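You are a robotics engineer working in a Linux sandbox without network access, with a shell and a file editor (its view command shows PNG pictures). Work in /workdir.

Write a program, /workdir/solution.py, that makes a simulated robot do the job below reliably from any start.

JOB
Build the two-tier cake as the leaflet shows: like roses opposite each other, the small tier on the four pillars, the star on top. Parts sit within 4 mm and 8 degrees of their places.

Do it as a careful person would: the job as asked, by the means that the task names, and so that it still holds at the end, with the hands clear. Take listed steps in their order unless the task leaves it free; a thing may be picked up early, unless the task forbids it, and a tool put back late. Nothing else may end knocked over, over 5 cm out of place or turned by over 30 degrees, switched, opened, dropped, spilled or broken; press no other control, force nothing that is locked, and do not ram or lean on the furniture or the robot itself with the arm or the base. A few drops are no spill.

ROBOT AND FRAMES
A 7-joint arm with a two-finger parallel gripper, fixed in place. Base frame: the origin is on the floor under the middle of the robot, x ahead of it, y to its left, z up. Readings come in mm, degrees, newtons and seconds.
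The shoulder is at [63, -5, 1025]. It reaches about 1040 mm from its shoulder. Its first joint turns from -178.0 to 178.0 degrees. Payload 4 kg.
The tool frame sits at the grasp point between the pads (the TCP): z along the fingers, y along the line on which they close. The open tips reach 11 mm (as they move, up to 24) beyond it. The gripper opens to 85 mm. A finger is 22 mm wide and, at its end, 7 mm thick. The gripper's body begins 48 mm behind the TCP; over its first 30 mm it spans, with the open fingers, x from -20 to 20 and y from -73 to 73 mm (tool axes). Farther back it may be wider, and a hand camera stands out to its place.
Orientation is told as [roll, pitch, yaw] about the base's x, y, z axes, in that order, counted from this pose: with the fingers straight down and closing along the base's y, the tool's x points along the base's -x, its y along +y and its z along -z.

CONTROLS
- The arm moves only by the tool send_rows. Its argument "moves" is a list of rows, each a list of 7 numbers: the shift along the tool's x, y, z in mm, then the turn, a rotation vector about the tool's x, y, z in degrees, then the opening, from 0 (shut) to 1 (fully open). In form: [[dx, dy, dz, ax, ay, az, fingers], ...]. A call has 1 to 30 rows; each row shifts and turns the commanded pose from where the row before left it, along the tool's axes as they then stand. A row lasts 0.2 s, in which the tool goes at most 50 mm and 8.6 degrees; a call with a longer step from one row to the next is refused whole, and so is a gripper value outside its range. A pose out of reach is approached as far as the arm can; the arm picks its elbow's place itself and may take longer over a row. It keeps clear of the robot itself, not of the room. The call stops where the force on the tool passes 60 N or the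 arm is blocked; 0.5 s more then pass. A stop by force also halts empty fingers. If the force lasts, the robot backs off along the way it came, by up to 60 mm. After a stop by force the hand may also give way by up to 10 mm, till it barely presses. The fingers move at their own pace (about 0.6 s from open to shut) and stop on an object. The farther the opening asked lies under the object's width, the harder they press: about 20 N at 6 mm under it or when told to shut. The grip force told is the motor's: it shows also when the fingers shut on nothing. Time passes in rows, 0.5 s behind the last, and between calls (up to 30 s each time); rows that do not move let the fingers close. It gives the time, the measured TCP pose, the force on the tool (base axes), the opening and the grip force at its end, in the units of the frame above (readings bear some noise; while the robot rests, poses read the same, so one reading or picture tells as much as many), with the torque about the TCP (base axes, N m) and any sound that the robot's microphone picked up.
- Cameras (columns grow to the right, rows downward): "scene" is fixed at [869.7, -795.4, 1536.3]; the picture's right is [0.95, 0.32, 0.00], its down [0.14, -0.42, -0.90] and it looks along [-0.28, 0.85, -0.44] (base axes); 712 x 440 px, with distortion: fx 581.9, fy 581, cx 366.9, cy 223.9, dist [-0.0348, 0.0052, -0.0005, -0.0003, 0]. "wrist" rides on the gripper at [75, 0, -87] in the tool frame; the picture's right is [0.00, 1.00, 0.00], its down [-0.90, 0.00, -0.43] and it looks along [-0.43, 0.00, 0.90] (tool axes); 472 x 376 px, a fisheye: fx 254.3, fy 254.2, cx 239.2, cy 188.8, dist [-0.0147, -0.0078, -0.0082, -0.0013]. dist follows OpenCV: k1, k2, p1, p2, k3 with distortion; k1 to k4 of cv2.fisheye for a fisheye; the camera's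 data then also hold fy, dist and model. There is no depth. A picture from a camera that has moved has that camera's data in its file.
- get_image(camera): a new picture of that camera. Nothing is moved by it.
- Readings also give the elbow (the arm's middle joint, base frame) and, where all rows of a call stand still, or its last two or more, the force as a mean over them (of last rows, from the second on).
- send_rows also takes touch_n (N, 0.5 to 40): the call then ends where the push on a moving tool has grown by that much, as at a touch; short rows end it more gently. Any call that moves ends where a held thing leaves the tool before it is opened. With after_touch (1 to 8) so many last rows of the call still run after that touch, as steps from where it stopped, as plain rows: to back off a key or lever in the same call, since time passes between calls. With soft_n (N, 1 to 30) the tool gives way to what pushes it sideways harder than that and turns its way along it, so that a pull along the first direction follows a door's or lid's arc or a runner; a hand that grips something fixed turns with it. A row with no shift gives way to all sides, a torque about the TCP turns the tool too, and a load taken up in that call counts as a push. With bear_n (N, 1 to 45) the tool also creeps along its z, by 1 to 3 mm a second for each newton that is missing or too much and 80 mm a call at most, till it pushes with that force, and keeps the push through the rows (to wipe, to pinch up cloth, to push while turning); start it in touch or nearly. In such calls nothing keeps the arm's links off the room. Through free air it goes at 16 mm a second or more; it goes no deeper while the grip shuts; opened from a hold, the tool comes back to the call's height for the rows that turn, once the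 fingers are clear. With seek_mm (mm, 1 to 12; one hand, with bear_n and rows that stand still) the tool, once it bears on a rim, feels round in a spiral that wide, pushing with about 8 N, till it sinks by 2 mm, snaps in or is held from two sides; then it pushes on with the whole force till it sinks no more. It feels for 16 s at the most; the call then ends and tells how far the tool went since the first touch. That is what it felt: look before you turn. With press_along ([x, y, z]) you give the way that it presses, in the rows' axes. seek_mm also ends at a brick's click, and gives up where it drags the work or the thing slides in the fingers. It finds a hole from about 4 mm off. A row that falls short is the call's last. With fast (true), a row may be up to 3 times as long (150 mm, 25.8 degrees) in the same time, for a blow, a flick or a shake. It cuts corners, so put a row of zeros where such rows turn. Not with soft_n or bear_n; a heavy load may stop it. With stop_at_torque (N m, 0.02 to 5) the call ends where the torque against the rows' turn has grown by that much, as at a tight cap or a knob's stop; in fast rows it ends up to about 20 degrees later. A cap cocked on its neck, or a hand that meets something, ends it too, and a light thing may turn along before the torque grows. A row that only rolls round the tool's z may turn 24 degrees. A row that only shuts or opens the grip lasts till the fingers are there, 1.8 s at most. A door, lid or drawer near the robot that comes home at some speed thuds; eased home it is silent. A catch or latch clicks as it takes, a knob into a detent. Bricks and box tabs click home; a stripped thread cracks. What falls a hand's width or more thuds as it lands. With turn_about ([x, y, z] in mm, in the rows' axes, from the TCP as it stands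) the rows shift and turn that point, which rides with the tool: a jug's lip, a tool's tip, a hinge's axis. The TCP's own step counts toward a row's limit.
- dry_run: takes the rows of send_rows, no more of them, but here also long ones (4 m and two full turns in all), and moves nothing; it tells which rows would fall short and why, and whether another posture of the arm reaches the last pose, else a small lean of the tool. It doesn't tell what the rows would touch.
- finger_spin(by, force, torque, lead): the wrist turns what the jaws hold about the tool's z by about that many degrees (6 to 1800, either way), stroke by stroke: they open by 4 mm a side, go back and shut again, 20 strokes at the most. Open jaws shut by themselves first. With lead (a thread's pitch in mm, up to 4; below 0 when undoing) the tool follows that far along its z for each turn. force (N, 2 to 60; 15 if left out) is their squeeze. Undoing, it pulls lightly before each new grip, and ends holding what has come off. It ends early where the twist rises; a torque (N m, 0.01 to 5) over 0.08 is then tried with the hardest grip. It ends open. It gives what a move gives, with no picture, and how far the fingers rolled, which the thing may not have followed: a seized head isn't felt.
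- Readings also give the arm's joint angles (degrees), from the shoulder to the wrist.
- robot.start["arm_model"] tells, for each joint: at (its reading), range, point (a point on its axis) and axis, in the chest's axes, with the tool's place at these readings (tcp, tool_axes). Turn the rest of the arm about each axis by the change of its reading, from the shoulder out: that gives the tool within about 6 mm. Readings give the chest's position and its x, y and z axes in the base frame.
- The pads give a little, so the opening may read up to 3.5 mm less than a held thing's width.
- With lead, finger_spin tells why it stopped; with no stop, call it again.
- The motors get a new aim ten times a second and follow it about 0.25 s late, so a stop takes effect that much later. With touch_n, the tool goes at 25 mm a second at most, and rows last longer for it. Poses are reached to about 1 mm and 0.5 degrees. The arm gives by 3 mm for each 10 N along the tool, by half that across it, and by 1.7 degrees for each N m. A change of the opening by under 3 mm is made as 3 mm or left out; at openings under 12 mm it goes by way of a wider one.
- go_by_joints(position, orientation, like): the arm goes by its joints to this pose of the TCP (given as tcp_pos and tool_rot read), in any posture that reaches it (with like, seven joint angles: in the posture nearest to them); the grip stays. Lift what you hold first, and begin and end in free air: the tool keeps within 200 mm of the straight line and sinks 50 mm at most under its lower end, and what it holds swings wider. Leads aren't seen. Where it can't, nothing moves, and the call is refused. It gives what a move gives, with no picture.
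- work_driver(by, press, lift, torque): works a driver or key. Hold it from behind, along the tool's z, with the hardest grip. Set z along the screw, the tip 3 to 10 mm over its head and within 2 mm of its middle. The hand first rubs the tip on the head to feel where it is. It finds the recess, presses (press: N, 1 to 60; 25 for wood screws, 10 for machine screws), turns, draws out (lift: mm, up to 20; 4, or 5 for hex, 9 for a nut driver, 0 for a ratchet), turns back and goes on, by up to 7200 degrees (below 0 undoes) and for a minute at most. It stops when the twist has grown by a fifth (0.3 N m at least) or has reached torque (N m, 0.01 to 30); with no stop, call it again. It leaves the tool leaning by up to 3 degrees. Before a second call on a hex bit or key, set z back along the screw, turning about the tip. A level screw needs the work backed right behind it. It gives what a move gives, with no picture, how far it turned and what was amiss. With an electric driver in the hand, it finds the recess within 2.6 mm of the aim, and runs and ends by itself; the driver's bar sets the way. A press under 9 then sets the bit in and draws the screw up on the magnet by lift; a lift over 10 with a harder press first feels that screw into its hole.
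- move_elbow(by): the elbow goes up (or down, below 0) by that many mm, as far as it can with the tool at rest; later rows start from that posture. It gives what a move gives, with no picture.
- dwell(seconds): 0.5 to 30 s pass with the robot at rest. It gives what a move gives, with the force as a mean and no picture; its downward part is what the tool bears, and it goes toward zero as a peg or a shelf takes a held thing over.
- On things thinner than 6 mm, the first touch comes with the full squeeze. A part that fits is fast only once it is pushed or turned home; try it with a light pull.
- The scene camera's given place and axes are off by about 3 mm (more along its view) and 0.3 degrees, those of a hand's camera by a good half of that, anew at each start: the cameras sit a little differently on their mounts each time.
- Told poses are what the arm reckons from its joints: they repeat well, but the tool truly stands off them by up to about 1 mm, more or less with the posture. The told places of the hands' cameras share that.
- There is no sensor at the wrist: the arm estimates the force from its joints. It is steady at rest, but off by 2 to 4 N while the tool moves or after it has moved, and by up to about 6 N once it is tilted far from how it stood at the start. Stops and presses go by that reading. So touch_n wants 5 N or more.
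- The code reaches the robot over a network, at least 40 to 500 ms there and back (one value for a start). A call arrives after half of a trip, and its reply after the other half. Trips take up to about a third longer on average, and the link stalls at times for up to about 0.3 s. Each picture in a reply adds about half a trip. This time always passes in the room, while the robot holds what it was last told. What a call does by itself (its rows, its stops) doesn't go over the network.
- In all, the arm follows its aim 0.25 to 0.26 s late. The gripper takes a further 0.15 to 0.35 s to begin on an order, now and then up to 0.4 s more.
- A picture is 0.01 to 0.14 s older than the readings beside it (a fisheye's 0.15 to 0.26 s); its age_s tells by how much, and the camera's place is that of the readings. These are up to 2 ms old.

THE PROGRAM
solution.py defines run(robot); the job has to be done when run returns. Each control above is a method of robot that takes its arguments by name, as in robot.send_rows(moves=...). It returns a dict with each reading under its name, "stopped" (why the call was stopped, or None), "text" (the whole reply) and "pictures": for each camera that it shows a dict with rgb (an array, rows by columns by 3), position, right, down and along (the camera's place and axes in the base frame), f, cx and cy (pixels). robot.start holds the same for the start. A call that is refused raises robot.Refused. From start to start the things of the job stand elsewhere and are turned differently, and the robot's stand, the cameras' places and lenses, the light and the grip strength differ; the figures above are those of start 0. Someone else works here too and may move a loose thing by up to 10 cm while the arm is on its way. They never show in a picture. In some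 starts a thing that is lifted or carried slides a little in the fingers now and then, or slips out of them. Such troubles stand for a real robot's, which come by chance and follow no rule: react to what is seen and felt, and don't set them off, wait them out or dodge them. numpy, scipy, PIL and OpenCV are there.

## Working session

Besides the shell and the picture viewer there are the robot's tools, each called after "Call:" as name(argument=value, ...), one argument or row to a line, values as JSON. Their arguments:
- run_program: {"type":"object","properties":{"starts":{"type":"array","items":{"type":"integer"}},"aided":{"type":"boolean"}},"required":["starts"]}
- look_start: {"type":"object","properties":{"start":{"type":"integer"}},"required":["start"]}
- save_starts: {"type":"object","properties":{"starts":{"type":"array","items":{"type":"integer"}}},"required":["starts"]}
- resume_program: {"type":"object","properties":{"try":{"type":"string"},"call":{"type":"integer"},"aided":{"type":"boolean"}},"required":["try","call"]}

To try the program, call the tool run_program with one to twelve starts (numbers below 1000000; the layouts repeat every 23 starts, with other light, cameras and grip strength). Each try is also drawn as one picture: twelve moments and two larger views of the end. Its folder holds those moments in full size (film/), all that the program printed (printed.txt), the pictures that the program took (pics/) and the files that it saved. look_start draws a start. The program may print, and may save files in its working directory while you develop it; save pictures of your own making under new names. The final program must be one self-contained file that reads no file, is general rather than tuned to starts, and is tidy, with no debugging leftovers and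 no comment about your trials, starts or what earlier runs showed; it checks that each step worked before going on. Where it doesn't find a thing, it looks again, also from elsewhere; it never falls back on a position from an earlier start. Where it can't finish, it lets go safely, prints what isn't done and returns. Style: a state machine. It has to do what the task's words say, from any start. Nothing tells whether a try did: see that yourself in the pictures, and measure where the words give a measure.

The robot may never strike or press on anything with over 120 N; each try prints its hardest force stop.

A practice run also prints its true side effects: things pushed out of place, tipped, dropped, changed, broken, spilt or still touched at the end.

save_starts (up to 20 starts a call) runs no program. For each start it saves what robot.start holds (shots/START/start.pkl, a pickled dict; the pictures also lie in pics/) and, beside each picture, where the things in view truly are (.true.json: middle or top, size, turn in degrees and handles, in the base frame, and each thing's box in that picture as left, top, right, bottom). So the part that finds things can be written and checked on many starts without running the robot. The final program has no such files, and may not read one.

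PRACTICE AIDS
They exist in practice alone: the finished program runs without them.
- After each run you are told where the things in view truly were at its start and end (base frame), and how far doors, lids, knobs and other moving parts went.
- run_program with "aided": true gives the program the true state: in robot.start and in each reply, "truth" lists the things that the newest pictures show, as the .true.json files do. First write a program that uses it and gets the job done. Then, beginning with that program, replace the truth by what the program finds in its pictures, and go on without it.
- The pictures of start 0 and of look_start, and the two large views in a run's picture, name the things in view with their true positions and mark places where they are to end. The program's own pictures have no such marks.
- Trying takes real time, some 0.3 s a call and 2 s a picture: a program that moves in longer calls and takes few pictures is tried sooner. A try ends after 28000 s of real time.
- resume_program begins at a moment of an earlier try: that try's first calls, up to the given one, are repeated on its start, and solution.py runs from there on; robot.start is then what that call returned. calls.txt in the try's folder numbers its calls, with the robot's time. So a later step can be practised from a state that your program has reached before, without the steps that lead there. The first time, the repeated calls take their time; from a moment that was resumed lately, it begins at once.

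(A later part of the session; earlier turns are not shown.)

```bash
cd /workdir && ls && wc -l src/*.py && cat src/a_head.py src/b_cam.py src/c_model.py
```

```text
__pycache__
cal.pkl
camlib.py
dev
explib.py
kin0.py
lib.py
mk.sh
mont.py
o1.txt
o2.txt
offline.py
pics
runs
shots
solution.py
src
src_034
start0
sv.py
t1.py
t10.py
t11.py
t12.py
t13.py
t14.py
t15.py
t16.py
t17.py
t2.py
t20.py
t21.py
t22.py
t23.py
t24.py
t25.py
t26.py
t27.py
t28.py
t29.py
t3.py
t30.py
t4.py
t5.py
t6.py
t7.py
t8.py
t9.py
tools_view.py
tr.py
v
   182 src/a_head.py
    82 src/b_cam.py
   206 src/c_model.py
   100 src/d_arm.py
   261 src/e_see.py
   336 src/f_parts.py
   488 src/g_plan.py
   610 src/h_job.py
     4 src/z_run.py
  2269 total
"""Builds the two-tier cake of the leaflet: roses, pillars, small tier, star.

Lengths are in mm, angles in degrees, places in the robot's base frame unless noted.
"""
import enum
import functools
import itertools
from collections import namedtuple

import cv2
import numpy as np
from scipy import ndimage
from scipy.optimize import least_squares
from scipy.spatial.transform import Rotation

# --------------------------------------------------------------------------------------
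# Dimensions of the kit and of the hand
# --------------------------------------------------------------------------------------
COUNTER_HEIGHT = 850.0          # nominal; measured anew from the large tier
CAKE_HEIGHT, CAKE_RADIUS, BOARD_RADIUS = 82.0, 101.0, 125.0
ROSE_HOLES = [(78.0, 0), (0, 78.0), (-78.0, 0), (0, -78.0)]
PILLAR_HOLES = [(46.7, 46.7), (-46.7, 46.7), (-46.7, -46.7), (46.7, -46.7)]
ROSE_HOLE, PILLAR_HOLE, PLATE_HOLE, STAR_HOLE = 6.9, 12.1, 10.3, 7.5    # diameters

# The bench frame has its origin on the counter under the star's socket in the rack,
# x along the rack, away from the cakes, and y towards the wall.
RACK_HEIGHT, SOCKET_DEPTH = 30.0, 25.0
RACK_OUTLINE = (-130.0, 130.0, -82.0, 21.0)
RACK_ROSE_SOCKETS = [(-90.0, -60.0), (-30.0, -60.0), (30.0, -60.0), (90.0, -60.0)]
RACK_PILLAR_SOCKETS = [(-112.0, 0), (-60.0, 0), (60.0, 0), (112.0, 0)]
COUNTER_FRONT, COUNTER_END = -124.0, -665.0
SEARCH_SPOTS = [(150, -50), (20, -50), (-110, -50), (-110, 80), (20, 80), (150, 80), (150, 210),
                (20, 210), (-110, 210), (-240, 100), (-240, -30), (-370, -30), (-370, 100)]
LEAFLET_WIDTH, LEAFLET_LENGTH, LEAFLET_LEAN = 420.0, 303.0, 29.0

# A part's own origin is the point by which it is gripped; its axis runs to its tip.
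ROSE_TIP, ROSE_BASE, ROSE_MIDDLE, ROSE_TOP, ROSE_RADIUS = 40.0, 9.5, 1.5, -9.0, 13.0
PILLAR_TIP, PILLAR_BASE, PILLAR_CAP, PILLAR_TOP, PILLAR_RADIUS = 106.0, 36.0, -12.0, -24.0, 11.0
STAR_TIP, STAR_RADIUS, STAR_NOTCH, STAR_THICKNESS = 72.0, 26.0, 11.0, 6.0
PLATE_RADIUS, PLATE_THICKNESS, STAND_HEIGHT, STAND_RADIUS = 82.0, 4.0, 45.0, 36.0
TIER_RADIUS, TIER_HEIGHT = 50.0, 52.0

FULL_OPENING, FINGER_WIDTH = 85.0, 22.0
SPARE_OPENING = 11.0            # how much wider than a part the fingers come and go
APPROACH, HOVER = 45.0, 20.0    # the last straight way to a part; a tip's height over its hole
MAST, MAST_RADIUS, LINK_RADIUS = np.array([-61.0, 174.0]), 30.0, 52.0    # on the robot's stand

X, Y, Z = np.eye(3)
FINGERS_DOWN = np.diag([-1.0, 1.0, -1.0])


class Trouble(Exception):
    """A step did not work; the state machine decides how to go on."""


# --------------------------------------------------------------------------------------
# Geometry
# --------------------------------------------------------------------------------------
def unit(v):
    v = np.asarray(v, float)
    return v / np.maximum(np.linalg.norm(v, axis=-1, keepdims=True), 1e-9)


def length(v):
    return np.linalg.norm(v, axis=-1)


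def dot(a, b):
    return np.sum(a * b, axis=-1)


def sin(angle):
    return np.sin(np.radians(angle))


def cos(angle):
    return np.cos(np.radians(angle))


def angle_between(a, b):
    return np.degrees(np.arccos(np.clip(dot(unit(a), unit(b)), -1, 1)))


def heading(angle):
    """The level direction at that angle from the base's x."""
    return np.stack([cos(angle), sin(angle), np.zeros_like(angle, float)], -1)


def bearing(v):
    return np.degrees(np.arctan2(v[..., 1], v[..., 0]))


def wrap(angle, period=360.0):
    return (angle + period / 2) % period - period / 2


def turn(axis, angle):
    return Rotation.from_rotvec(unit(axis) * np.asarray(angle, float)[..., None],
                                degrees=True).as_matrix()


def axes(z, x):
    """The rotation with that z axis whose x axis is nearest to x."""
    z = unit(z)
    x = unit(x - z * dot(x, z)[..., None])
    z = np.broadcast_to(z, x.shape)
    return np.stack([x, np.cross(z, x), z], -1)


def tilting(start, end):
    """The shortest rotation that takes the direction start to end."""
    return turn(np.cross(start, end) + 1e-9 * X, angle_between(start, end))


def to_segment(point, start, end):
    share = np.clip(dot(point - start, end - start) / (dot(end - start, end - start) + 1e-9), 0, 1)
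    return length(start + share[..., None] * (end - start) - point)


def ring(radius, count=24):
    return radius * heading(np.arange(count) * 360.0 / count)


def flat(points):
    """Points of a plane as points in space."""
    return np.pad(np.asarray(points, float), ((0, 0), (0, 1)))


class Pose(namedtuple("Pose", "p R")):
    """A place and a rotation."""

    def apply(self, points):
        return np.asarray(points, float) @ self.R.T + self.p

    def local(self, points):
        return (np.asarray(points, float) - self.p) @ self.R

    def times(self, other):
        return Pose(self.apply(other.p), self.R @ other.R)

    def inverse(self):
        return Pose(-self.p @ self.R, self.R.T)

    def shifted(self, by):
        return Pose(self.p + by, self.R)

    def turned(self, axis, angle, about):
        rotation = turn(axis, angle)
        return Pose(about + rotation @ (self.p - about), rotation @ self.R)

    def gap(self, other):
        """Distance and angle to another pose."""
        angle = Rotation.from_matrix(self.R.T @ other.R).magnitude()
        return length(other.p - self.p), np.degrees(angle)

    @property
    def yaw(self):
        return bearing(self.R[:, 0])

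    @property
    def axis(self):
        return self.R[:, 2]


def level_pose(x, y, z, yaw):
    return Pose(np.array([x, y, z], float), turn(Z, yaw))


def stacked(poses):
    return np.array([pose.p for pose in poses]), np.array([pose.R for pose in poses])


def line(start, goal, step=8.0, swing=4.0):
    """Poses along the straight way from start (left out) to goal."""
    distance, angle = start.gap(goal)
    count = int(max(1, np.ceil(distance / step), np.ceil(angle / swing)))
    shares = np.arange(1, count + 1)[:, None] / count
    whole = Rotation.from_matrix(start.R.T @ goal.R).as_rotvec()
    rotations = start.R @ Rotation.from_rotvec(shares * whole).as_matrix()
    return [Pose(p, R) for p, R in zip(start.p + shares * (goal.p - start.p), rotations)]


# --------------------------------------------------------------------------------------
# The wrist camera
# --------------------------------------------------------------------------------------
class View:
    """A fisheye picture. mount is the shared, calibrated error of the camera's seat."""

    def __init__(self, picture, tool, opening, mount):
        self.rgb = np.asarray(picture["rgb"], np.float32)
        self.tool, self.opening, self.mount = tool, opening, mount
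        left, _, right = np.linalg.svd(
            np.column_stack([picture["right"], picture["down"], picture["along"]]))
        self.told = Pose(np.array(picture["position"], float), left @ right)
        self.focal = np.array([picture["f"], picture["fy"]], float)
        self.centre = np.array([picture["cx"], picture["cy"]], float)
        self.lens = np.r_[np.asarray(picture["dist"], float)[::-1], 1.0]
        self.tints = {}

    @property
    def pose(self):
        error = Rotation.from_rotvec(self.mount[3:], degrees=True).as_matrix()
        return self.told.times(Pose(self.mount[:3], error))

    @property
    def eye(self):
        return self.told.apply(self.mount[:3])

    def project(self, points):
        q = self.pose.local(points)
        off_axis = np.maximum(np.hypot(q[..., 0], q[..., 1]), 1e-9)
        angle = np.arctan2(off_axis, q[..., 2])
        bent = angle * np.polyval(self.lens, np.minimum(angle, 1.2) ** 2)
        return q[..., :2] * (bent / off_axis)[..., None] * self.focal + self.centre

    def ray(self, pixels):
        offset = (np.asarray(pixels, float) - self.centre) / self.focal
        bent = angle = np.maximum(length(offset), 1e-9)
        for _ in range(10):
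            angle = bent / np.polyval(self.lens, np.minimum(angle, 1.2) ** 2)
        return np.concatenate([offset * (np.sin(angle) / bent)[..., None],
                               np.cos(angle)[..., None]], -1) @ self.pose.R.T

    def on_plane(self, pixels, point, normal=Z):
        rays = self.ray(pixels)
        return self.eye + rays * (dot(point - self.eye, normal) / dot(rays, normal))[..., None]

    def sample(self, image, points):
        """The image's values where these points show."""
        pixels = self.project(points).astype(np.float32)
        rows = np.resize(pixels, (-(-pixels.size // 2048), 1024, 2))
        values = cv2.remap(image, rows, None, cv2.INTER_LINEAR)
        values = values.reshape((-1,) + image.shape[2:])[:pixels.size // 2]
        return values.reshape(pixels.shape[:-1] + image.shape[2:])

    @property
    def unhidden(self):
        """1 where the picture shows the room, 0 on the hand and beyond the lens's rim."""
        if not hasattr(self, "_unhidden"):
            mask = np.zeros(self.rgb.shape[:2], np.float32)
            cv2.circle(mask, tuple(int(c) for c in self.centre), int(0.99 * self.focal[0]), 1.0, -1)
            mask[:2] = mask[-2:] = mask[:, :2] = mask[:, -2:] = 0
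            for corners in finger_solids(self.opening):
                pixels = self.project(self.tool.apply(corners)).round().astype(np.int32)
                cv2.fillConvexPoly(mask, cv2.convexHull(pixels), 0.0)
            self._unhidden = cv2.erode(mask, np.ones((3, 3), np.uint8))
        return self._unhidden

    def sees(self, points):
        return self.sample(self.unhidden, points) > 0.99

    def scale(self, point):
        """Pixels for each mm at that point."""
        return self.focal[0] / length(point - self.eye)


def intersect(eyes, rays):
    """The point nearest to all rays, and its largest distance from one."""
    eyes, rays = np.asarray(eyes), np.asarray(rays)
    across = np.eye(3) - rays[:, :, None] * rays[:, None, :]
    point = np.linalg.lstsq(across.sum(0), np.einsum("nij,nj->i", across, eyes), rcond=None)[0]
    return point, length(np.einsum("nij,nj->ni", across, point - eyes)).max()


# --------------------------------------------------------------------------------------
# Shapes of the hand and of the obstacles
# --------------------------------------------------------------------------------------
def finger_tip(opening):
    """How far the fingertips reach beyond the TCP."""
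    return np.sqrt(57.0 ** 2 - (opening / 2 - 5.5) ** 2) - 32.0


def finger_sections(opening):
    """The links of the finger at +y: (half width along x, outline in y and z)."""
    pad, tip = opening / 2, finger_tip(opening)
    elbow = (np.interp(opening, [0, 40, 85], [63, 68, 73]),
             np.interp(opening, [0, 40, 85], [-59, -75, -90]))
    return [
        (11.0, [(pad, tip), (pad + 7, tip), (pad + 7, tip - 38), (pad, tip - 38)]),
        (8.5, [(pad + 7, tip - 7), (pad + 13.5, tip - 7), (pad + 13.5, tip - 38),
               (pad + 7, tip - 38)]),
        (15.0, [(pad + 2, tip - 38), (pad + 14, tip - 37), (pad + 32, tip - 45),
                (pad + 33, tip - 56), (pad + 2, tip - 56)]),
        (19.5, [(pad + 2, tip - 56), (pad + 35, tip - 55), (elbow[0], elbow[1] + 4),
                (elbow[0] - 2, elbow[1] - 8), (30, -95), (8, -85)]),
    ]


def finger_solids(opening):
    """The corners of the convex pieces of both fingers and the palm, in the tool frame."""
    solids = [np.array(list(itertools.product((-12, 12), (-30, 30), (-48, -90))), float)]
    for (half, outline), side in itertools.product(finger_sections(opening), (-1, 1)):
        solids.append(np.array([(x, side * y, z) for x in (-half, half) for y, z in outline]))
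    return solids


@functools.lru_cache(maxsize=64)
def hand_spheres(opening):
    """Rows of x, y, z and radius that cover the hand, its cameras and the last link."""
    spheres = []
    for (half, outline), side in itertools.product(finger_sections(opening), (-1, 1)):
        for a, b in zip(outline, outline[1:] + outline[:1]):
            count = int(np.ceil(length(np.subtract(b, a)) / (9 if half < 12 else 14)))
            spheres += [(x, side * y, z, 0) for y, z in np.linspace(a, b, count, endpoint=False)
                        for x in (-half, 0, half)]
    spheres += [(0, y, -68, 21) for y in (-20, 0, 20)]
    spheres += [(0, 0, z, 39) for z in range(-105, -170, -16)]
    spheres += [(0, 0, z, 47) for z in range(-190, -330, -24)]
    spheres += [(x, y, z, 1) for x in (-56, -43, -30) for y in (-17, 0, 17)
                for z in (-80, -93, -106, -120)]
    spheres += [(80, y, -100, 21) for y in (-8, 8)] + [(52, 0, -118, 14)]
    spheres += [(x, y, -150, 20) for x in (45, 62) for y in (-30, -10, 10, 30)]
    return np.array(spheres, float)


class Box:
    def __init__(self, frame, xs, ys, zs):
        spans = np.array([xs, ys, zs], float)
        self.frame = Pose(frame.apply(spans.mean(1)), frame.R)
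        self.half = np.abs(spans[:, 1] - spans[:, 0]) / 2

    def distance(self, points):
        beyond = np.abs(self.frame.local(points)) - self.half
        return length(np.maximum(beyond, 0)) + np.minimum(beyond.max(-1), 0)


class Cylinder:
    def __init__(self, point, axis, radius, start, end):
        self.middle = point + axis * (start + end) / 2
        self.axis, self.radius, self.half = axis, radius, abs(end - start) / 2

    def distance(self, points):
        offset = points - self.middle
        along = offset @ self.axis
        out = np.sqrt(np.maximum(dot(offset, offset) - along ** 2, 0)) - self.radius
        up = np.abs(along) - self.half
        return np.hypot(np.maximum(out, 0), np.maximum(up, 0)) + np.minimum(np.maximum(out, up), 0)

    def edges(self, eye):
        """Points on the rims and flanks of a cylinder along z, and the way each edge runs."""
        offset = eye - self.middle
        half = np.degrees(np.arccos(min(self.radius / length(offset[:2]), 1.0)))
        for side in (-1, 1):
            flank = self.middle + self.radius * heading(bearing(offset) + side * half)
            for height in np.arange(1 - self.half, self.half, 1.5):
                yield flank + height * Z, Z
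            for spoke in ring(self.radius, int(1.5 * self.radius)):
                yield self.middle + spoke + side * self.half * Z, unit(np.cross(Z, spoke))


class FlatStar:
    """Five points about the origin in the x-z plane, one of them towards -z."""

    CORNERS = np.array([radius * turn(Y, 36.0 * index) @ -Z
                        for index, radius in enumerate([STAR_RADIUS, STAR_NOTCH] * 5)])

    def distance(self, points):
        angle = np.abs(wrap(np.degrees(np.arctan2(points[..., 0], -points[..., 2])), 72.0))
        folded = length(points[..., ::2])[..., None] * heading(angle)
        normal = unit(np.cross(STAR_NOTCH * heading(np.float64(36)) - STAR_RADIUS * X, Z))
        return np.maximum((folded - STAR_RADIUS * X) @ normal,
                          np.abs(points[..., 1]) - STAR_THICKNESS / 2)

    def edges(self, _eye):
        for corner, following in zip(self.CORNERS, np.roll(self.CORNERS, 1, axis=0)):
            for across in np.linspace(-0.4, 0.4, 9) * STAR_THICKNESS:
                yield corner + across * Y, Y
            for side, share in itertools.product((-0.5, 0.5), np.linspace(0.1, 0.9, 7)):
                yield (corner + share * (following - corner) + side * STAR_THICKNESS * Y,
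                       unit(following - corner))


def clearance(solids, places, rotations, spheres):
    """For each tool pose, the least gap between the spheres and the solids."""
    points = spheres[:, :3] @ np.swapaxes(rotations, 1, 2) + places[:, None]
    reach = (length(spheres[:, :3]) + spheres[:, 3]).max()
    least = np.full(len(places), 100.0)
    for solid in solids:
        near = (solid.distance(places) < reach + least) & (least > -5)
        if near.any():
            gaps = (solid.distance(points[near]) - spheres[:, 3]).min(1)
            least[near] = np.minimum(least[near], gaps)
    return least


# --------------------------------------------------------------------------------------
# The arm's reach
# --------------------------------------------------------------------------------------
class Kinematics:
    """The arm as ball joint, hinge and ball joint, passing in front of the mast or behind it.

    The elbow swivels up to that far from its top; the joints keep spare degrees from their ends."""

    FLANGE = np.diag([-1.0, -1.0, 1.0])

    def __init__(self, start, swivel=45.0, spare=4.0, behind=False):
        model = start["arm_model"]
        points = np.array(model["point"], float) + start["chest position"]
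        self.shoulder = np.array([points[0, 0], points[0, 1], points[1, 2]])
        self.upper, self.fore = length(points[3] - points[1]), length(points[5] - points[3])
        self.hand = length(np.add(model["tcp"], start["chest position"]) - points[5])
        self.limit = np.array(model["range"], float)[:, 1] - [0, 0, 0, 0, 6, 0, 3]
        self.swivels = np.arange(-swivel, swivel + 1, 15.0 if spare else 6.0)
        self.spare, self.behind = spare, behind

    def postures(self, places, rotations):
        """For each pose and swivel: the joint angles, and the room left at each of the limits."""
        wrist = (places - self.hand * rotations[:, :, 2])[:, None]
        span = length(wrist - self.shoulder)[..., None]
        along = (wrist - self.shoulder) / span
        up = unit(Z - along * along[..., 2:])
        near = np.clip((self.upper ** 2 + span ** 2 - self.fore ** 2) / (2 * self.upper * span),
                       -1, 1)
        swivel = self.swivels[None, :, None]
        upper = near * along + np.sqrt(1 - near ** 2) * (
            cos(swivel) * up + sin(swivel) * np.cross(along, up))
        elbow = self.shoulder + self.upper * upper
        fore = unit(wrist - elbow)
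        hinge = unit(np.cross(upper, fore))
        frame = np.stack([np.cross(hinge, fore), hinge, fore], -1)
        m = np.swapaxes(frame, -1, -2) @ (rotations @ self.FLANGE)[:, None]

        forward = np.where(self.behind | (dot(np.cross(Z, upper), hinge) > -1e-9), 1, -1)
        q1 = bearing(upper * forward[..., None])
        side = heading(q1 + 90)
        joints = np.stack([
            q1, angle_between(upper, Z) * forward,
            -np.degrees(np.arctan2(dot(np.cross(side, hinge), upper), dot(side, hinge))),
            angle_between(upper, fore), -bearing(m[..., :2, 2]),
            np.degrees(np.arccos(np.clip(m[..., 2, 2], -1, 1))),
            -np.degrees(np.arctan2(m[..., 2, 1], -m[..., 2, 0]))], -1)

        chain = np.array(np.broadcast_arrays(
            self.shoulder, elbow, wrist, wrist + 0.6 * (places[:, None] - wrist)))[..., :2]
        winding = wrap(np.diff(bearing(chain - MAST), axis=0)).sum(0)
        from_mast = to_segment(MAST, chain[:-1], chain[1:]).min(0) - MAST_RADIUS - LINK_RADIUS
        from_base = to_segment(self.shoulder[:2], chain[2], chain[3]) - 2 * LINK_RADIUS
        from_mast = np.where((winding < -60) == self.behind, from_mast, -150 - from_mast)
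        if self.behind:
            joints[..., 0] %= 360
        return joints, np.concatenate([self.limit - np.abs(joints), np.stack([
            joints[..., 3] - 10, joints[..., 5] - 8, from_mast / 3, from_base / 3], -1)], -1) - self.spare

    def solve(self, places, rotations):
        """Joint angles for each pose, and their strain: about 0 at ease, inf out of reach."""
        joints, room = self.postures(places, rotations)
        strain = np.exp(-np.maximum(room, 0) / 8).sum(-1) + (self.swivels / 45) ** 2
        strain[room.min(-1) < 0] = np.inf
        best, rows = strain.argmin(1), np.arange(len(places))
        return joints[rows, best], strain[rows, best]

    def strain(self, poses):
        return self.solve(*stacked(poses))[1]

    def margins(self, places, rotations):
        """For each pose, the room left at the nearest limit; below 0 it is out of reach."""
        return self.postures(places, rotations)[1].min(-1).max(-1)

    def tools(self, joints):
        """The tool's places and rotations at these joint angles."""
        places, rotations = self.shoulder, np.eye(3)
        for axis, angles, link in zip((Z, Y, -Z, Y, -Z, Y, -Z), np.transpose(joints),
                                      (0, self.upper, 0, self.fore, 0, self.hand, 0)):
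            rotations = rotations @ turn(axis, angles)
            places = places + link * rotations[..., 2]
        return places, rotations @ self.FLANGE

    def outward(self, point):
        return unit((point - self.shoulder) * [1, 1, 0])
```

```bash
cd /workdir && cat src/d_arm.py src/e_see.py
```

```text
# --------------------------------------------------------------------------------------
# Moving the arm
# --------------------------------------------------------------------------------------
class Arm:
    """The robot in absolute poses: pose is the measured one, aim the commanded one."""

    def __init__(self, robot):
        self.robot = robot
        self.kinematics = Kinematics(robot.start)
        self.mount = np.zeros(6)
        self.read(robot.start)
        self.aim = self.pose
        self.asked = min(self.opening, FULL_OPENING)
        self.camera = self.pose.inverse().times(
            View(robot.start["pictures"]["wrist"], self.pose, self.opening, self.mount).told)

    def read(self, reply):
        rotation = Rotation.from_euler("xyz", reply["tool_rot"], degrees=True).as_matrix()
        self.pose = Pose(np.array(reply["tcp_pos"], float), rotation @ FINGERS_DOWN)
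        self.opening, self.squeeze = reply["grip_width"], reply["grip_force"]
        self.force = np.array(reply["ft_force"], float)
        self.joints = np.array(reply["joint angles"], float)
        self.stopped = reply.get("stopped")

    def rows(self, path):
        result = []
        for before, after in zip([self.aim] + path, path):
            step = before.inverse().times(after)
            swing = Rotation.from_matrix(step.R).as_rotvec(degrees=True)
            result.append([float(v) for v in (*step.p, *swing, self.asked / FULL_OPENING)])
        return result

    def follow(self, path, **guard):
        """Goes through the poses, a row each. False if the arm was stopped or fell short."""
        path = path + path[-1:]
        for first in range(0, len(path), 30):
            piece = path[first:first + 30]
            self.read(self.robot.send_rows(moves=self.rows(piece), **guard))
            self.aim = piece[-1]
            distance, angle = self.pose.gap(self.aim)
            if self.stopped or distance > 6 or angle > 3:
                self.aim = self.pose
                return False
        return True

    def straight(self, goal, step=20.0, swing=6.0, **guard):
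        return self.follow(line(self.aim, goal, step, swing), **guard)

    def glide(self, path, step=45.0, swing=8.0):
        """Follows a finely sampled path with a soft start and end."""
        gaps = np.array([a.gap(b) for a, b in zip([self.aim] + path, path)])
        effort = np.r_[0, np.cumsum(np.maximum(gaps[:, 0] / step, gaps[:, 1] / swing) + 1e-6)]
        count = int(np.ceil(effort[-1])) + 3
        speeds = np.minimum(np.minimum(np.arange(1, count + 1), np.arange(count, 0, -1)) / 3, 1)
        poses, result = [self.aim] + path, []
        for mark in np.interp(np.cumsum(speeds) / speeds.sum() * effort[-1], effort,
                              np.arange(len(poses))):
            index = min(int(mark), len(path) - 1)
            step_between = poses[index].inverse().times(poses[index + 1])
            share = mark - index
            swing_between = Rotation.from_matrix(step_between.R).as_rotvec()
            result.append(poses[index].times(Pose(
                share * step_between.p, Rotation.from_rotvec(share * swing_between).as_matrix())))
        return self.follow(result)

    def reaches(self, path):
        """Asks the robot whether it can follow the path from its present posture."""
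        picks = np.unique(np.linspace(0, len(path) - 1, min(len(path), 28)).round().astype(int))
        reply = self.robot.dry_run(moves=self.rows([path[i] for i in picks]))
        return "fall short" not in reply["text"]

    def jump(self, goal, like):
        """Changes the posture; for free air only."""
        orientation = Rotation.from_matrix(goal.R @ FINGERS_DOWN).as_euler("xyz", degrees=True)
        try:
            self.read(self.robot.go_by_joints(position=goal.p.tolist(), like=[float(v) for v in like],
                                              orientation=orientation.tolist()))
        except self.robot.Refused:
            return False
        arrived = not self.stopped and self.pose.gap(goal)[0] < 6
        self.aim = goal if arrived else self.pose
        return arrived

    def hop(self, joints):
        return self.jump(Pose(*self.kinematics.tools(joints)), joints)

    def grip(self, opening):
        self.asked = float(np.clip(opening, 0, FULL_OPENING))
        self.read(self.robot.send_rows(moves=self.rows([self.aim])))

    def rest(self):
        self.read(self.robot.dwell(seconds=0.5))

    def look(self):
        picture = self.robot.get_image(camera="wrist")["pictures"]["wrist"]
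        view = View(picture, self.pose, self.opening, self.mount)
        view.tool = view.told.times(self.camera.inverse())
        return view


# --------------------------------------------------------------------------------------
# Finding the cakes, the rack and the leaflet
# --------------------------------------------------------------------------------------
def top_view(view, frame, reach, pitch, image=None):
    """The picture laid onto the frame's x-y plane: (points, values, visible)."""
    steps = np.arange(-reach, reach + pitch / 2, pitch)
    points = frame.p + steps[None, :, None] * frame.R[:, 0] + steps[:, None, None] * frame.R[:, 1]
    return points, view.sample(view.rgb if image is None else image, points), view.sees(points)


def dark_spot(view, point, diameter, slack=3.0):
    """The middle of the round, level hole of that size near the point, or None."""
    pitch = diameter / 24
    points, rgb, visible = top_view(view, Pose(point, np.eye(3)), diameter + slack, pitch)
    grey = rgb.mean(-1)
    near = length(points - point) < diameter / 2 + slack
    if not visible[near].all():
        return None
    dark, light = np.percentile(grey[near], 4), np.percentile(grey[visible], 70)
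    if dark > 0.8 * light:
        return None
    labels, count = ndimage.label(grey < (dark + light) / 2)
    for label in range(1, count + 1):
        inside = points[labels == label]
        size = 2 * pitch * np.sqrt(len(inside) / np.pi)
        middle = inside.mean(0)
        if (0.65 < size / diameter < 1.35 and length(middle - point) < slack
                and length(inside - middle).max() < 0.65 * size + 0.4):
            return middle
    return None


def dark_dots(view, height):
    """Where small dark dots on a lighter ground would lie, were they at that height."""
    grey = cv2.GaussianBlur(view.rgb.mean(-1), (0, 0), 0.6)
    ground = cv2.morphologyEx(grey, cv2.MORPH_CLOSE, np.ones((25, 25), np.uint8))
    mask = ((grey < 0.68 * ground) & (ground > 70)).astype(np.uint8)
    _, _, stats, middles = cv2.connectedComponentsWithStats(mask)
    area, box = stats[1:, 4], stats[1:, 2] * stats[1:, 3]
    middles = middles[1:][(area >= 4) & (area < 600) & (area > 0.45 * box)]
    middles = middles[view.ray(middles)[:, 2] < -0.15]
    points = view.on_plane(middles, height * Z)
    return points[view.sees(points)] if len(points) else points


def fit_level(model, seen):
    """The level pose that lays the model's points onto the seen ones, and the worst miss."""
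    a, b = model - model.mean(0), seen - seen.mean(0)
    rotation = turn(Z, np.degrees(np.arctan2(np.cross(a, b)[:, 2].sum(), dot(a, b).sum())))
    pose = Pose(seen.mean(0) - rotation @ model.mean(0), rotation)
    return pose, length(pose.apply(model) - seen).max()


def match_pattern(pattern, dots, least, slack=4.0):
    """Level poses under which at least that many of the pattern's points fall on dots."""
    found = []
    spacing = length(dots[:, None] - dots[None])
    for pair in itertools.combinations(range(len(pattern)), 2):
        model = pattern[list(pair)]
        for ends in np.argwhere(np.abs(spacing - length(model[1] - model[0])) < slack):
            pose = fit_level(model, dots[ends])[0]
            gaps = length(pose.apply(pattern)[:, None] - dots[None])
            hit = gaps.min(1) < slack
            if hit.sum() >= least:
                pose, miss = fit_level(pattern[hit], dots[gaps.argmin(1)[hit]])
                found.append((-hit.sum(), miss, pose))
    return [pose for _, _, pose in sorted(found, key=lambda entry: entry[:2])]


def nearest_quarter(pose, yaw):
    """The fourfold symmetric pose, turned by quarters to lie nearest to that yaw."""
    return Pose(pose.p, turn(Z, yaw + wrap(pose.yaw - yaw, 90.0)))


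CAKE_HOLES = flat(ROSE_HOLES + PILLAR_HOLES)
CAKE_HOLE_SIZES = [ROSE_HOLE] * 4 + [PILLAR_HOLE] * 4


def cake_holes(view, cake, slack=3.0):
    """The open holes of the large tier that show: {index: place}."""
    spots = {index: dark_spot(view, point, CAKE_HOLE_SIZES[index], slack)
             for index, point in enumerate(cake.apply(CAKE_HOLES))}
    return {index: spot for index, spot in spots.items() if spot is not None}


def find_cake(view, height, yaw=0.0):
    """The pose of the large tier's top, from at least four open holes."""
    best, most = None, 3
    for guess in match_pattern(CAKE_HOLES, dark_dots(view, height), 4, 5.0)[:12]:
        guess = nearest_quarter(guess, yaw)
        holes = cake_holes(view, guess, 5.0)
        if len(holes) > most and is_icing(view, guess.apply(ring(45.0))):
            pose, miss = fit_level(CAKE_HOLES[list(holes)], np.array(list(holes.values())))
            if miss < 4:
                best, most = pose, len(holes)
    return best


def is_icing(view, points):
    """Whether the points look plain and pale."""
    seen = view.sees(points)
    if seen.sum() < 6:
        return False
    rgb = view.sample(view.rgb, points[seen])
    pale = (rgb.min(-1) > 0.55 * rgb.max(-1)) & (rgb.mean(-1) > 0.6 * np.median(rgb.mean(-1)))
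    return pale.mean() > 0.75 and np.median(rgb.mean(-1)) > np.median(view.rgb.mean(-1))


def calibrate(views, cake):
    """Fits the camera's seat (in place) and the large tier's pose to its holes in all views."""
    mount, sightings = views[0].mount, []
    for view in views:
        holes = cake_holes(view, cake, 7.0)
        if len(holes) >= 5:
            sightings.append((view, list(holes), view.project(np.array(list(holes.values())))))
    if len(sightings) < 3:
        raise Trouble("the large tier's holes do not show in enough pictures")

    def misses(values):
        mount[:] = values[:6]
        pose, slips = level_pose(*values[6:10]), values[10:].reshape(-1, 3)
        parts = [(view.project(pose.apply(CAKE_HOLES[index]) + slip) - pixels).ravel() / 0.2
                 for (view, index, pixels), slip in zip(sightings, slips)]
        return np.concatenate(parts + [values[:3] / 1.8, values[3:6] / 0.2, slips.ravel() / 0.3])

    fit = least_squares(misses, np.r_[mount, cake.p, cake.yaw, np.zeros(3 * len(sightings))],
                        loss="soft_l1", f_scale=2.0)
    mount[:] = fit.x[:6]
    return level_pose(*fit.x[6:10]), np.sqrt(np.mean(fit.fun ** 2))


def blueness(view):
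    rgb = view.rgb + 4
    return (rgb[..., 2] - rgb[..., 0]) / (rgb[..., 2] + rgb[..., 0])


def find_rack(views, counter, cake):
    """The bench frame, from the rack's row of rose sockets on its blue top."""
    left, right, front, back = RACK_OUTLINE
    top = flat(list(itertools.product(np.linspace(left + 7, right - 7, 18),
                                      np.linspace(front + 7, -20, 6))))
    sockets, blues, guesses = flat(RACK_ROSE_SOCKETS), [blueness(view) for view in views], []
    for view, blue in zip(views, blues):
        dots = dark_dots(view, counter + RACK_HEIGHT)
        if len(dots) > 1:
            on_blue = view.sample(blue, dots + 8 * X) > 0.03
            guesses += [guess for guess in match_pattern(sockets, dots[on_blue], 2, 3.0)
                        if guess.local(cake.p)[0] < 0]

    def score(guess):
        points = guess.apply(top)
        seen = np.array([view.sees(points) & (angle_between(view.eye - points, Z) < 45)
                         for view in views])
        blue = seen * np.array([view.sample(image, points) for view, image in zip(views, blues)])
        is_blue = blue > max(0.6 * np.median(blue.max(0)), 0.07)
        return np.mean(is_blue.sum(0) >= np.maximum(seen.sum(0) / 2, 1))

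    best = max(guesses, key=score, default=None)
    return None if best is None or score(best) < 0.87 else best.shifted(-RACK_HEIGHT * Z)


def refine_rack(views, bench):
    """The bench frame fitted to the rose sockets in several views, or None."""
    sockets, model, seen = flat(RACK_ROSE_SOCKETS) + RACK_HEIGHT * Z, [], []
    for view, socket in itertools.product(views, sockets):
        point = bench.apply(socket)
        if angle_between(view.eye - point, Z) < 35:
            spot = dark_spot(view, point, ROSE_HOLE, 6.0)
            if spot is not None:
                model.append(socket)
                seen.append(spot)
    if len(np.unique(model, axis=0)) < 2:
        return None
    return fit_level(np.array(model), np.array(seen))[0]


def beads(view, guess, radius):
    """How well a ring of pink beads shows around the guess: their redness over the icing's."""
    rgb = view.rgb + 4
    red = (rgb[..., 0] - rgb[..., 1]) / (rgb[..., 0] + rgb[..., 1])
    on, inside = guess + ring(radius, 60), guess + ring(radius - 10, 60)
    seen = view.sees(on) & view.sees(inside)
    if seen.sum() < 20:
        return 0.0
    return float(np.median((view.sample(red, on) - view.sample(red, inside))[seen]))


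def find_tier_top(view, height, allowed):
    """The star's hole in the small tier's top, at that height and an allowed place, or None."""
    dots = [point for point in dark_dots(view, height) if allowed(point)
            and is_icing(view, point + ring(25.0)) and beads(view, point, TIER_RADIUS - 4) > 0.012]
    spots = [dark_spot(view, point, STAR_HOLE) for point in dots]
    spots = [spot for spot in spots if spot is not None]
    return max(spots, key=lambda spot: beads(view, spot, TIER_RADIUS - 4), default=None)


def find_tier(views, base, yaw, allowed):
    """The pose of the small tier's underside, which is at the height base, or None."""
    tops = [(view, find_tier_top(view, base + TIER_HEIGHT, allowed)) for view in views]
    tops = [(view, top) for view, top in tops if top is not None]
    if not tops:
        return None
    middle = np.median([top for _, top in tops], axis=0) - TIER_HEIGHT * Z
    plate, radius, turns = middle + PLATE_THICKNESS * Z, length(PILLAR_HOLES[0]), []
    for view, top in tops:
        centre = np.r_[top[:2], plate[2]]
        for point in dark_dots(view, plate[2]):
            spot = dark_spot(view, point, PLATE_HOLE) if abs(length(point - centre) - radius) < 4 \
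                else None
            if spot is not None:
                turns.append(wrap(bearing(spot - centre) - 45 - yaw, 90.0))
    if len(turns) < 2:
        return None
    turns = turns[0] + wrap(np.array(turns) - turns[0], 90.0)
    return level_pose(*middle, yaw + np.mean(turns[np.abs(turns - np.median(turns)) < 3]))


def leaflet_frame(bench, middle, foot, yaw):
    """The leaflet's face: origin in the middle of its foot, x to the right, y up the sheet."""
    return bench.times(Pose(np.array([middle, foot, 0.0]),
                            turn(Z, yaw) @ turn(X, 90 - LEAFLET_LEAN)))


def find_leaflet(views, bench, cake):
    """The leaflet's face behind the large tier: the plane on which the views agree."""
    greys = [cv2.GaussianBlur(view.rgb.mean(-1), (0, 0), 1.2) for view in views]
    details = [np.clip((grey - cv2.GaussianBlur(grey, (0, 0), 6)) / 15, -1, 1) for grey in greys]
    sheet = flat(list(itertools.product(np.arange(-150, 151, 6), np.arange(10, 200, 6))))
    middle, behind = bench.local(cake.p)[:2] + [0, BOARD_RADIUS]

    def showing(view, points):
        over_cake = view.on_plane(view.project(points), cake.p)
        return view.sees(points) & ((length(over_cake - cake.p) > CAKE_RADIUS + 5)
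                                    | (points[..., 2] > cake.p[2]))

    def agreement(place):
        points = leaflet_frame(bench, middle, *place).apply(sheet)
        seen = np.array([showing(view, points) for view in views])
        values = seen * np.array([view.sample(d, points) for view, d in zip(views, details)])
        power = (values ** 2).sum(0)
        return (values.sum(0) ** 2 - power).sum() / (((seen.sum(0) - 1) * power).sum() + 100)

    best = max(itertools.product(behind + np.arange(-10, 180, 8), range(-16, 17, 4)), key=agreement)
    best = max((np.add(best, step) for step in itertools.product(range(-6, 7, 2), range(-3, 4))),
               key=agreement)
    if agreement(best) < 0.25:
        return None

    def edges(shift):
        face, contrast = leaflet_frame(bench, middle, *best), 0.0
        for side, view in itertools.product((-1, 1), views):
            inside, outside = (face.apply(flat([(shift + side * (LEAFLET_WIDTH / 2 + across), up)
                                                for up in range(10, 200, 8)])) for across in (-5, 5))
            step = (view.sample(view.rgb, inside) - view.sample(view.rgb, outside))[:, 0]
            contrast += np.clip(step, -20, 40)[showing(view, inside) & showing(view, outside)].sum()
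        return contrast

    face = leaflet_frame(bench, middle, *best)
    return face.shifted(max(range(-140, 141, 4), key=edges) * face.R[:, 0])
```

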